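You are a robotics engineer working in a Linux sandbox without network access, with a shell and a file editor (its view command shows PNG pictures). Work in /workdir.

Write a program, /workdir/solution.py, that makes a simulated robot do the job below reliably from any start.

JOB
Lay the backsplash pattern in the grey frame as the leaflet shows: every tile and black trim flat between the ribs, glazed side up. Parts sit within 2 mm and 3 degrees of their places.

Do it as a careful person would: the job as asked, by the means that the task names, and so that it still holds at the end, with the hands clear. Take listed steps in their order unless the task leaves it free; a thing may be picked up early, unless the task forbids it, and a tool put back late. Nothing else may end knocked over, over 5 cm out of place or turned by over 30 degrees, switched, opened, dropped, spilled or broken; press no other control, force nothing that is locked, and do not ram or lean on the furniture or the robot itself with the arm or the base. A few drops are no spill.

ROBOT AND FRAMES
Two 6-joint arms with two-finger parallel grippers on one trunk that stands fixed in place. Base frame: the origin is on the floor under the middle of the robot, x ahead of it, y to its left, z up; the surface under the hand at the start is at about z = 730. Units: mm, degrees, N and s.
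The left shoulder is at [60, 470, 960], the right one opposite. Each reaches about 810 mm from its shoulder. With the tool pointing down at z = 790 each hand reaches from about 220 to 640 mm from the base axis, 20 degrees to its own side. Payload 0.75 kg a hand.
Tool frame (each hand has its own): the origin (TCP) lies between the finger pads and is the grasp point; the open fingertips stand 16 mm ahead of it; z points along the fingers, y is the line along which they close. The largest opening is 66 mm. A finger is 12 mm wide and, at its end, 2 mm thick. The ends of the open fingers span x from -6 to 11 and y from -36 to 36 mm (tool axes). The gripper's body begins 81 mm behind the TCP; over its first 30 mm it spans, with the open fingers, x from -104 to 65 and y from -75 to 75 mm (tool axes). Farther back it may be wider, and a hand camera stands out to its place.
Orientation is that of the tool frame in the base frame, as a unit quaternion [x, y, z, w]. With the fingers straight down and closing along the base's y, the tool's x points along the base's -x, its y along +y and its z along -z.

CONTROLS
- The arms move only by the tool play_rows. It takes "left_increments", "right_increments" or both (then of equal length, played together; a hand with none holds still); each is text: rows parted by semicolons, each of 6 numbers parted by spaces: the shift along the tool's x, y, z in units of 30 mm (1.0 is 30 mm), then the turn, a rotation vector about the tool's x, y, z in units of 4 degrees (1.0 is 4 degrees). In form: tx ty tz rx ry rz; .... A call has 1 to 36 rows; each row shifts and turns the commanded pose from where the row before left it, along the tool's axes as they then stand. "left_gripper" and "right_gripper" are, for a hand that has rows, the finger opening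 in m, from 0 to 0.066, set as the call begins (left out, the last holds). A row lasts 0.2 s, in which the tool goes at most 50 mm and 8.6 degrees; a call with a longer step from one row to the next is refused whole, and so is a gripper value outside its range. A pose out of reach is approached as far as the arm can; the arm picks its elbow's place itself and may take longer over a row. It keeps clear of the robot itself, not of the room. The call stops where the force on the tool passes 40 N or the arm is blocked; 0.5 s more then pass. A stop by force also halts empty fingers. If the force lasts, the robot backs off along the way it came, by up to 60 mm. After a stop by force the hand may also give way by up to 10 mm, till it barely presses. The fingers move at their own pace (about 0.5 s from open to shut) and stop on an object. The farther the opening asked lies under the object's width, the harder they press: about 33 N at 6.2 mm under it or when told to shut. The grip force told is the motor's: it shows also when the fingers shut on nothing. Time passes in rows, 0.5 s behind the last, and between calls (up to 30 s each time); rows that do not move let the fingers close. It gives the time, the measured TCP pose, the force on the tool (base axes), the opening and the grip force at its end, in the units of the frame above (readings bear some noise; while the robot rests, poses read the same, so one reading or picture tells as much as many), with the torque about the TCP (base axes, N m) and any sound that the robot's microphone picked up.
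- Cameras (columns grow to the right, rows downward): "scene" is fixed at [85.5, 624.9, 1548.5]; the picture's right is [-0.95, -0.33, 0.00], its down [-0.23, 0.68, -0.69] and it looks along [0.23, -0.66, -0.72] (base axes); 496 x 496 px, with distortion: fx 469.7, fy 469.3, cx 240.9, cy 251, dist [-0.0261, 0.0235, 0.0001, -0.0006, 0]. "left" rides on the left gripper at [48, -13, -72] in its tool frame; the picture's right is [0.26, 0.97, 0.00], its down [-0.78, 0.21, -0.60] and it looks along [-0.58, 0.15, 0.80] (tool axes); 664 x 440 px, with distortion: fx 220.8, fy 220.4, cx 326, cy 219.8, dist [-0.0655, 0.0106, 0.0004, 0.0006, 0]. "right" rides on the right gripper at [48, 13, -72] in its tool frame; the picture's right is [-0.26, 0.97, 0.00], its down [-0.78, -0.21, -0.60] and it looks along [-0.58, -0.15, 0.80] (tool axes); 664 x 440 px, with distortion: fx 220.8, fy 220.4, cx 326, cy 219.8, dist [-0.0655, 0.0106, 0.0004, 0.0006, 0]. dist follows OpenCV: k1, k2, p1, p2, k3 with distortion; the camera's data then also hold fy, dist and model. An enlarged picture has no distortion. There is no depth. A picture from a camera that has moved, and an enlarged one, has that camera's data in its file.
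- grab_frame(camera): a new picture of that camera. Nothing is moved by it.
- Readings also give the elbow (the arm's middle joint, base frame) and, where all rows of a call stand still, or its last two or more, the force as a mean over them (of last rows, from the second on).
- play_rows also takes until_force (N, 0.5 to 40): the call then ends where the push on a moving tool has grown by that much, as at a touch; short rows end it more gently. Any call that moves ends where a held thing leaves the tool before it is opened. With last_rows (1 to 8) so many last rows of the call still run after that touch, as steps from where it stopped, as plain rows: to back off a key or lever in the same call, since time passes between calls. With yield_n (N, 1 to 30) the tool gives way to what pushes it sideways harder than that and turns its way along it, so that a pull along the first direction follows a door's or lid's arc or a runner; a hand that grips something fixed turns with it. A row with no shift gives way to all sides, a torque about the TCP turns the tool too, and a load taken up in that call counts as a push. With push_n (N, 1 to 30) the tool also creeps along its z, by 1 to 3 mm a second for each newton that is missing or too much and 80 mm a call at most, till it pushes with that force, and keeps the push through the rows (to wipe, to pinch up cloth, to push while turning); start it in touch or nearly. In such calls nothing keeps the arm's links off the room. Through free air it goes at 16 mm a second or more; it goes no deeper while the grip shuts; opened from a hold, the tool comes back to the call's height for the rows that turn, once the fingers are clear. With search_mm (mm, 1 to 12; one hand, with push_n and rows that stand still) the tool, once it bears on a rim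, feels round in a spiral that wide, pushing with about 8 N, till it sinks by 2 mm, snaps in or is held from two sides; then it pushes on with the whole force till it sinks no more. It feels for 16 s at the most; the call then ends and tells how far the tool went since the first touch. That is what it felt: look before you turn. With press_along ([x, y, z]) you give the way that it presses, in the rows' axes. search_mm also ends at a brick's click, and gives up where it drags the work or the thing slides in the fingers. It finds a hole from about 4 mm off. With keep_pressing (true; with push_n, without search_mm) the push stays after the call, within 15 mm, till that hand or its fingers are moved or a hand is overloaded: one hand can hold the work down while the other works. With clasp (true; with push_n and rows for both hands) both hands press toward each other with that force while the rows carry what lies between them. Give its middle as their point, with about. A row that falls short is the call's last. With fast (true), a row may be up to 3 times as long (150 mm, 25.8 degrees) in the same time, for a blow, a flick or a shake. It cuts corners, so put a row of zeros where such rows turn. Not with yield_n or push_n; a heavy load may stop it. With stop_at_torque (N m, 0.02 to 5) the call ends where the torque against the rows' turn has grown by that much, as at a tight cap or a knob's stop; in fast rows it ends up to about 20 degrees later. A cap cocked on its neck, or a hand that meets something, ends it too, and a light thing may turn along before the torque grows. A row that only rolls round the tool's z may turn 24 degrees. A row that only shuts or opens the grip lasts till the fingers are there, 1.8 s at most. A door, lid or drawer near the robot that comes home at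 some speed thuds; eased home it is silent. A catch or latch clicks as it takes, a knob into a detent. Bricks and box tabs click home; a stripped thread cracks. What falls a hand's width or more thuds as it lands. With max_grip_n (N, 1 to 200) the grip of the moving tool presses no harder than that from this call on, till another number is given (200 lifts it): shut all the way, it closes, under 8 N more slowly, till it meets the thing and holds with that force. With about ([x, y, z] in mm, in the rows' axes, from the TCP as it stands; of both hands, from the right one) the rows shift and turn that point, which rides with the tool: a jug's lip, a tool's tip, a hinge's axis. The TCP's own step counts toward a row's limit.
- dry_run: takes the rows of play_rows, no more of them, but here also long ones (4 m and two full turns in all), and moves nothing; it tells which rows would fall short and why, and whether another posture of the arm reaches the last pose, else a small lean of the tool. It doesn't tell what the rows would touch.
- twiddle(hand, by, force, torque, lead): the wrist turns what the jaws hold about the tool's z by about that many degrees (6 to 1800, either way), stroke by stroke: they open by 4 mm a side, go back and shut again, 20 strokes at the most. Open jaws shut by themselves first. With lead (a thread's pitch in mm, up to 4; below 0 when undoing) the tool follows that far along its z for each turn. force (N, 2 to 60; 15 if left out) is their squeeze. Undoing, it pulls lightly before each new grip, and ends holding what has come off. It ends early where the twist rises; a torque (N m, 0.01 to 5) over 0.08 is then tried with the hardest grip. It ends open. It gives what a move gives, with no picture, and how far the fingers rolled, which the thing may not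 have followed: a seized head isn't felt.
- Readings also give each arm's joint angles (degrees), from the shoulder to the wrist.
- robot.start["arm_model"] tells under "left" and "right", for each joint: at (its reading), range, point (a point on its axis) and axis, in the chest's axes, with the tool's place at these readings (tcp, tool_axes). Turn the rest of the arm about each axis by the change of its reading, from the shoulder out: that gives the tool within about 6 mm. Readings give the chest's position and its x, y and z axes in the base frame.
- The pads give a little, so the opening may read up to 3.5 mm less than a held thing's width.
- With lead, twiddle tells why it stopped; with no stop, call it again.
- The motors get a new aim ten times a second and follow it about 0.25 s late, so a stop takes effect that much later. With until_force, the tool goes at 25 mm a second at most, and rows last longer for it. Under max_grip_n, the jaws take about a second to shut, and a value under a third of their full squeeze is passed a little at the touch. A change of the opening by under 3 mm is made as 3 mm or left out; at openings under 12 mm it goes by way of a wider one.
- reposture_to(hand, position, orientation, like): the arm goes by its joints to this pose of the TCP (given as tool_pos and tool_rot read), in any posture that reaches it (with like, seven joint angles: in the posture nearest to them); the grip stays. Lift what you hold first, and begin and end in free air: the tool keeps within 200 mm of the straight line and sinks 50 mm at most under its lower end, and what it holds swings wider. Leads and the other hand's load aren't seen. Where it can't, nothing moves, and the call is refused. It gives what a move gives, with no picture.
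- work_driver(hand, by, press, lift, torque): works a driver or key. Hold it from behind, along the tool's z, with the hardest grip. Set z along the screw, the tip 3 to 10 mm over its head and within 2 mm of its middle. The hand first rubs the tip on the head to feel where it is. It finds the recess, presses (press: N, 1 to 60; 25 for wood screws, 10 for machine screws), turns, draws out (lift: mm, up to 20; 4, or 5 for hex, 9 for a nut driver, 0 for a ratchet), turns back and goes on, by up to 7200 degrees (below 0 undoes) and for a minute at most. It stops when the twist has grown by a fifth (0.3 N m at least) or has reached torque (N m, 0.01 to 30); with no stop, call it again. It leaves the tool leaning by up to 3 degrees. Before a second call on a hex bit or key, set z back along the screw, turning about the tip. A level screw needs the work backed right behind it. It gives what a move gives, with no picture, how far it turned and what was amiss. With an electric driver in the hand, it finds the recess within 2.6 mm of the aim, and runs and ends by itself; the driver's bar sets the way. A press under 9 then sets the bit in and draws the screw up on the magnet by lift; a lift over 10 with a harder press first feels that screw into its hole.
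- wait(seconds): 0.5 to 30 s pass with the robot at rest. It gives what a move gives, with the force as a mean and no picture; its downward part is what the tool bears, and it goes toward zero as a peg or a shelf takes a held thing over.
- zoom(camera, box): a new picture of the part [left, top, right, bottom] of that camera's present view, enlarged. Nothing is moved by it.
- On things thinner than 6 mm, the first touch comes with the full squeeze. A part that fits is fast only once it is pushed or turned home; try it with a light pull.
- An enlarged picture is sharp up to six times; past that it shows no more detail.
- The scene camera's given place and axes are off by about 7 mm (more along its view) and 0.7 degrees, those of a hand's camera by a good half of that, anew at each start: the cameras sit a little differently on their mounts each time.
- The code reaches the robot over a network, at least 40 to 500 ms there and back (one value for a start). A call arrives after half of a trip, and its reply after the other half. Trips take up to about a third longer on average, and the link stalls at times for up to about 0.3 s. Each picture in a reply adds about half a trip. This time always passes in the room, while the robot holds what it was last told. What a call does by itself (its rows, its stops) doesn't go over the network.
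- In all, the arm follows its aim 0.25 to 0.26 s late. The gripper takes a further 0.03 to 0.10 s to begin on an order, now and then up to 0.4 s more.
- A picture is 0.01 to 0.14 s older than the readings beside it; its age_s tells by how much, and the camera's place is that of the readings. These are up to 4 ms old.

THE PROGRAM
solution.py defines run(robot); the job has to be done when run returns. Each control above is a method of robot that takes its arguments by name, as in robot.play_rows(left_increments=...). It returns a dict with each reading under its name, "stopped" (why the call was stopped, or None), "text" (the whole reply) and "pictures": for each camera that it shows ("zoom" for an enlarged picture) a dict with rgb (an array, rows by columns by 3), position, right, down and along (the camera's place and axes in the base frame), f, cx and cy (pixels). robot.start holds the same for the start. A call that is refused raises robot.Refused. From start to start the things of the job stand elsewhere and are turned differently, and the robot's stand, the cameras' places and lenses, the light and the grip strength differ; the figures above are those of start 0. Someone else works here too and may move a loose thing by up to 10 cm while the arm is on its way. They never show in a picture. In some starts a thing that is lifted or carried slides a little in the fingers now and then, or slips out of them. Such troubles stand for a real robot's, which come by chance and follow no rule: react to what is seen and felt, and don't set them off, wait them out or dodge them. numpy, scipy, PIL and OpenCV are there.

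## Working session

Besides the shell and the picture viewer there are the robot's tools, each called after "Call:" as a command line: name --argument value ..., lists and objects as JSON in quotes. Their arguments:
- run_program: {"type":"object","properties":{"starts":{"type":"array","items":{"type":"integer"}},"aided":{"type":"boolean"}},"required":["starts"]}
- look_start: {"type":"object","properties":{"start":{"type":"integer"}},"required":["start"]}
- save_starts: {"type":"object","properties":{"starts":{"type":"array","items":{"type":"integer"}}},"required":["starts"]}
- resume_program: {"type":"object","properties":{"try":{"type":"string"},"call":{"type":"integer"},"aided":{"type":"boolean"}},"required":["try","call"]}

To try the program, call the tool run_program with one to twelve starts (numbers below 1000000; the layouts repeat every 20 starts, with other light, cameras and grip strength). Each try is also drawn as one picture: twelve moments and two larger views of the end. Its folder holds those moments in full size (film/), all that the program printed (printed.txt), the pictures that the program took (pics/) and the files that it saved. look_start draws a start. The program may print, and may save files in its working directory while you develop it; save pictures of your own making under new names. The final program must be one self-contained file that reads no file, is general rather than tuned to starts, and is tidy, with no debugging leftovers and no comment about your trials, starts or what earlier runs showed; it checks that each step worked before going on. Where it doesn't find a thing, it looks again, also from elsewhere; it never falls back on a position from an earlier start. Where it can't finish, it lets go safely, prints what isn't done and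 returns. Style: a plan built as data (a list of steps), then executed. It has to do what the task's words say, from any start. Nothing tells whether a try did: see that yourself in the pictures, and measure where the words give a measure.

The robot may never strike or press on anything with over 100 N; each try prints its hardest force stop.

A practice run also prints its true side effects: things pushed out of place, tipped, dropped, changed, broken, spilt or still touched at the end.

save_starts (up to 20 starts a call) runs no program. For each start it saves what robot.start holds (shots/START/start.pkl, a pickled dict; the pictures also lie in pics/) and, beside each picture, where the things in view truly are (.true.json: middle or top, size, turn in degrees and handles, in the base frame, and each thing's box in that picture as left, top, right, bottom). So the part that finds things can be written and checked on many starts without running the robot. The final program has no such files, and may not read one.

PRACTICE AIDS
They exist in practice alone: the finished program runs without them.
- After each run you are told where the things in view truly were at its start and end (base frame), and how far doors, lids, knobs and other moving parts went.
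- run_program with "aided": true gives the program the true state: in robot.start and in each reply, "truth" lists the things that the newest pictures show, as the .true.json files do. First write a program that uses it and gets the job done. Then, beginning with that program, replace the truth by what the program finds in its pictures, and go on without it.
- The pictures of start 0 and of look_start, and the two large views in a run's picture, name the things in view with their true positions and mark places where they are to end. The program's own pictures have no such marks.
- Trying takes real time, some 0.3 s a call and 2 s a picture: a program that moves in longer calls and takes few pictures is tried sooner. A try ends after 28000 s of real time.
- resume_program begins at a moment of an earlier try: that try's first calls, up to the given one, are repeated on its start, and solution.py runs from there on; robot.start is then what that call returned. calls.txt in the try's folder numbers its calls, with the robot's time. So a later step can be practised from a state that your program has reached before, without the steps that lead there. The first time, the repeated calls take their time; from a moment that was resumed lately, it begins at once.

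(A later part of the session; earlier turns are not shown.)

View /workdir/runs/056_start1042/film.png

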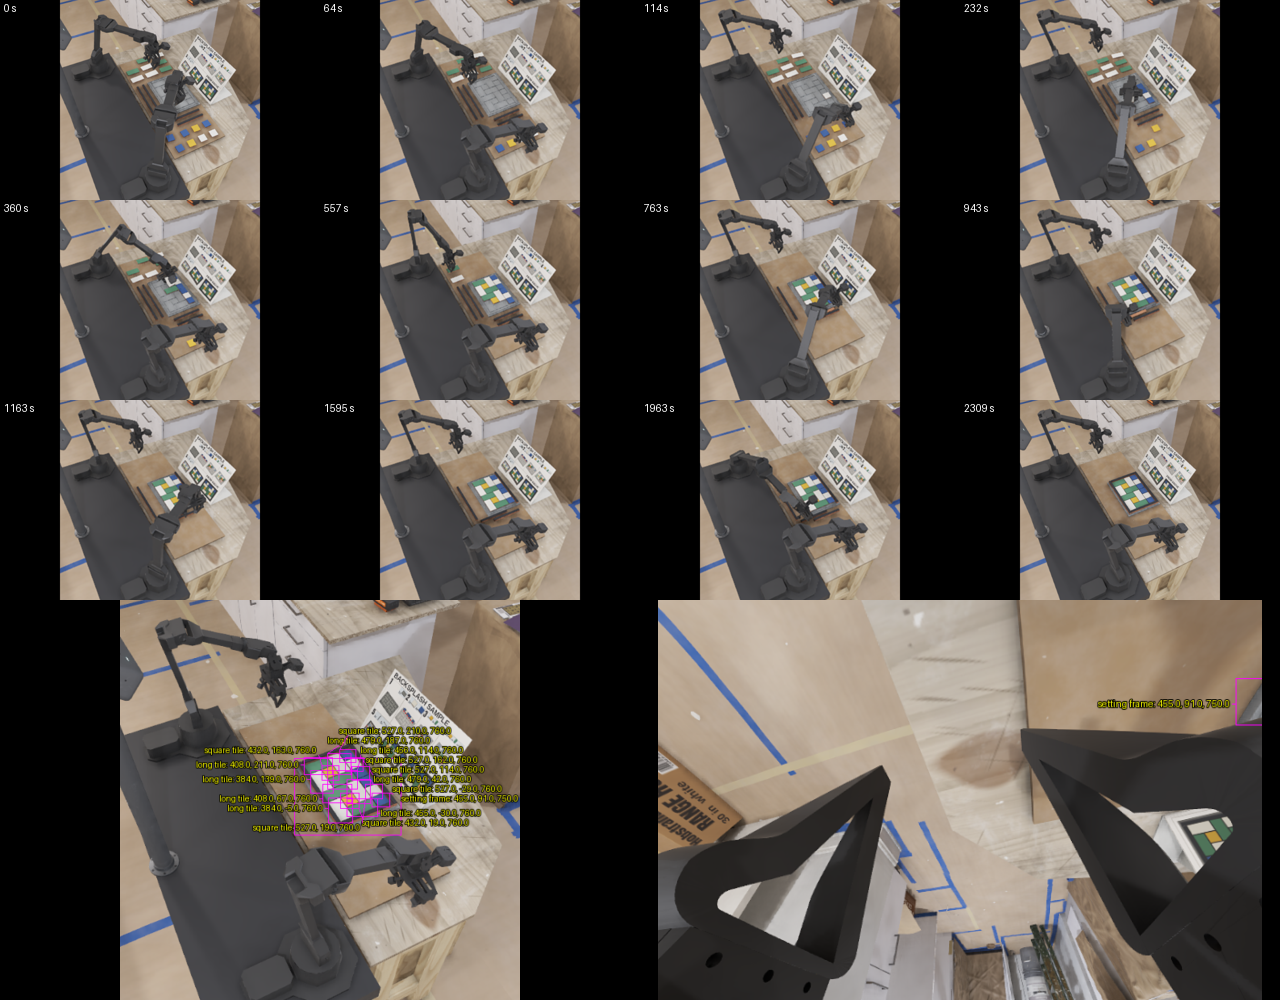

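View /workdir/v/b.png

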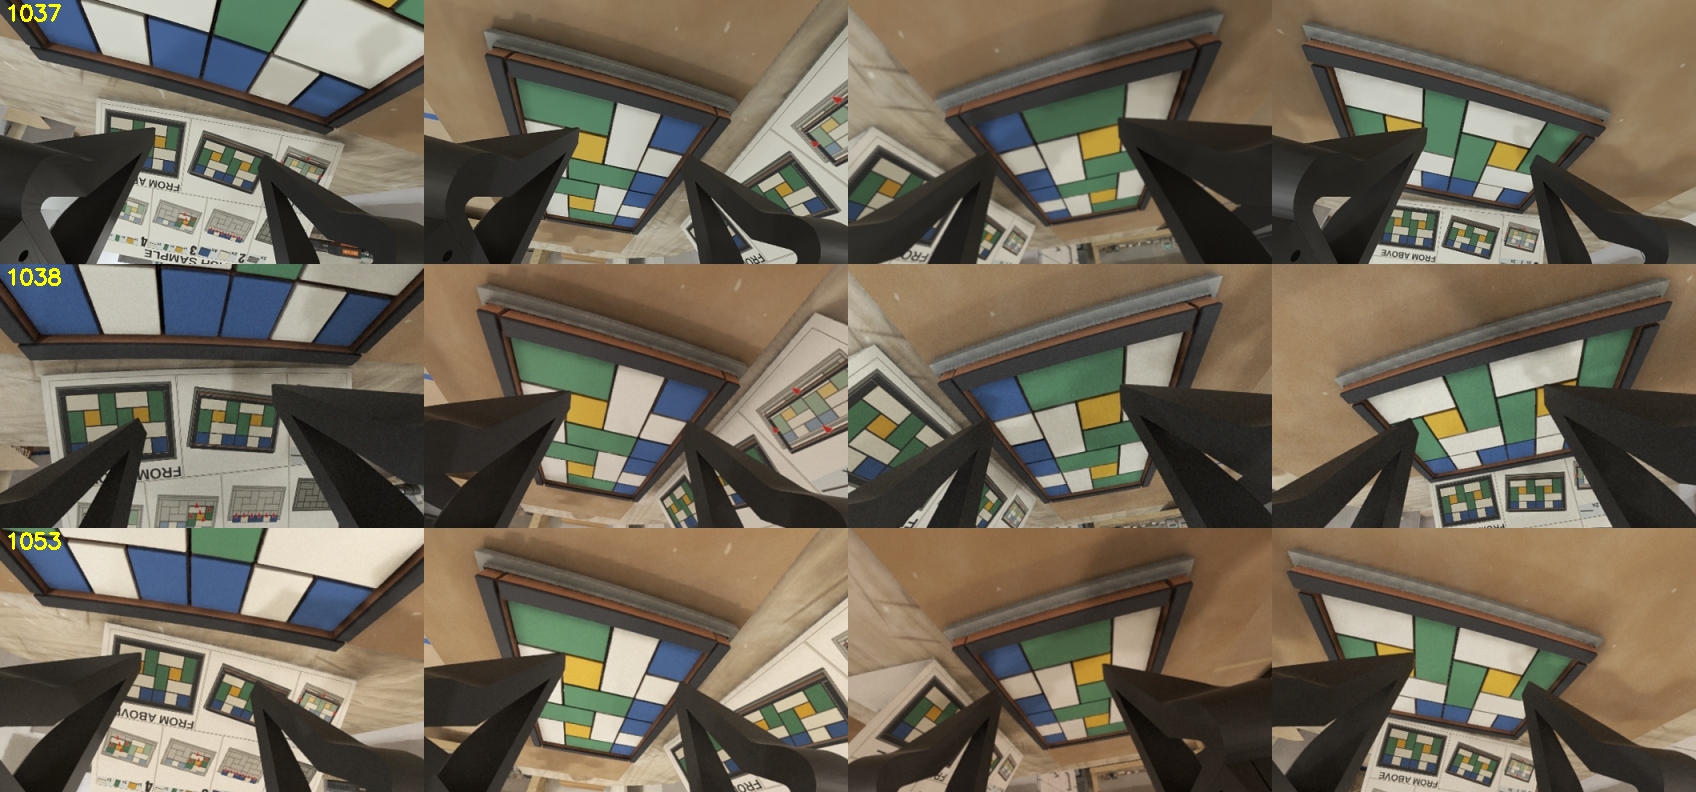

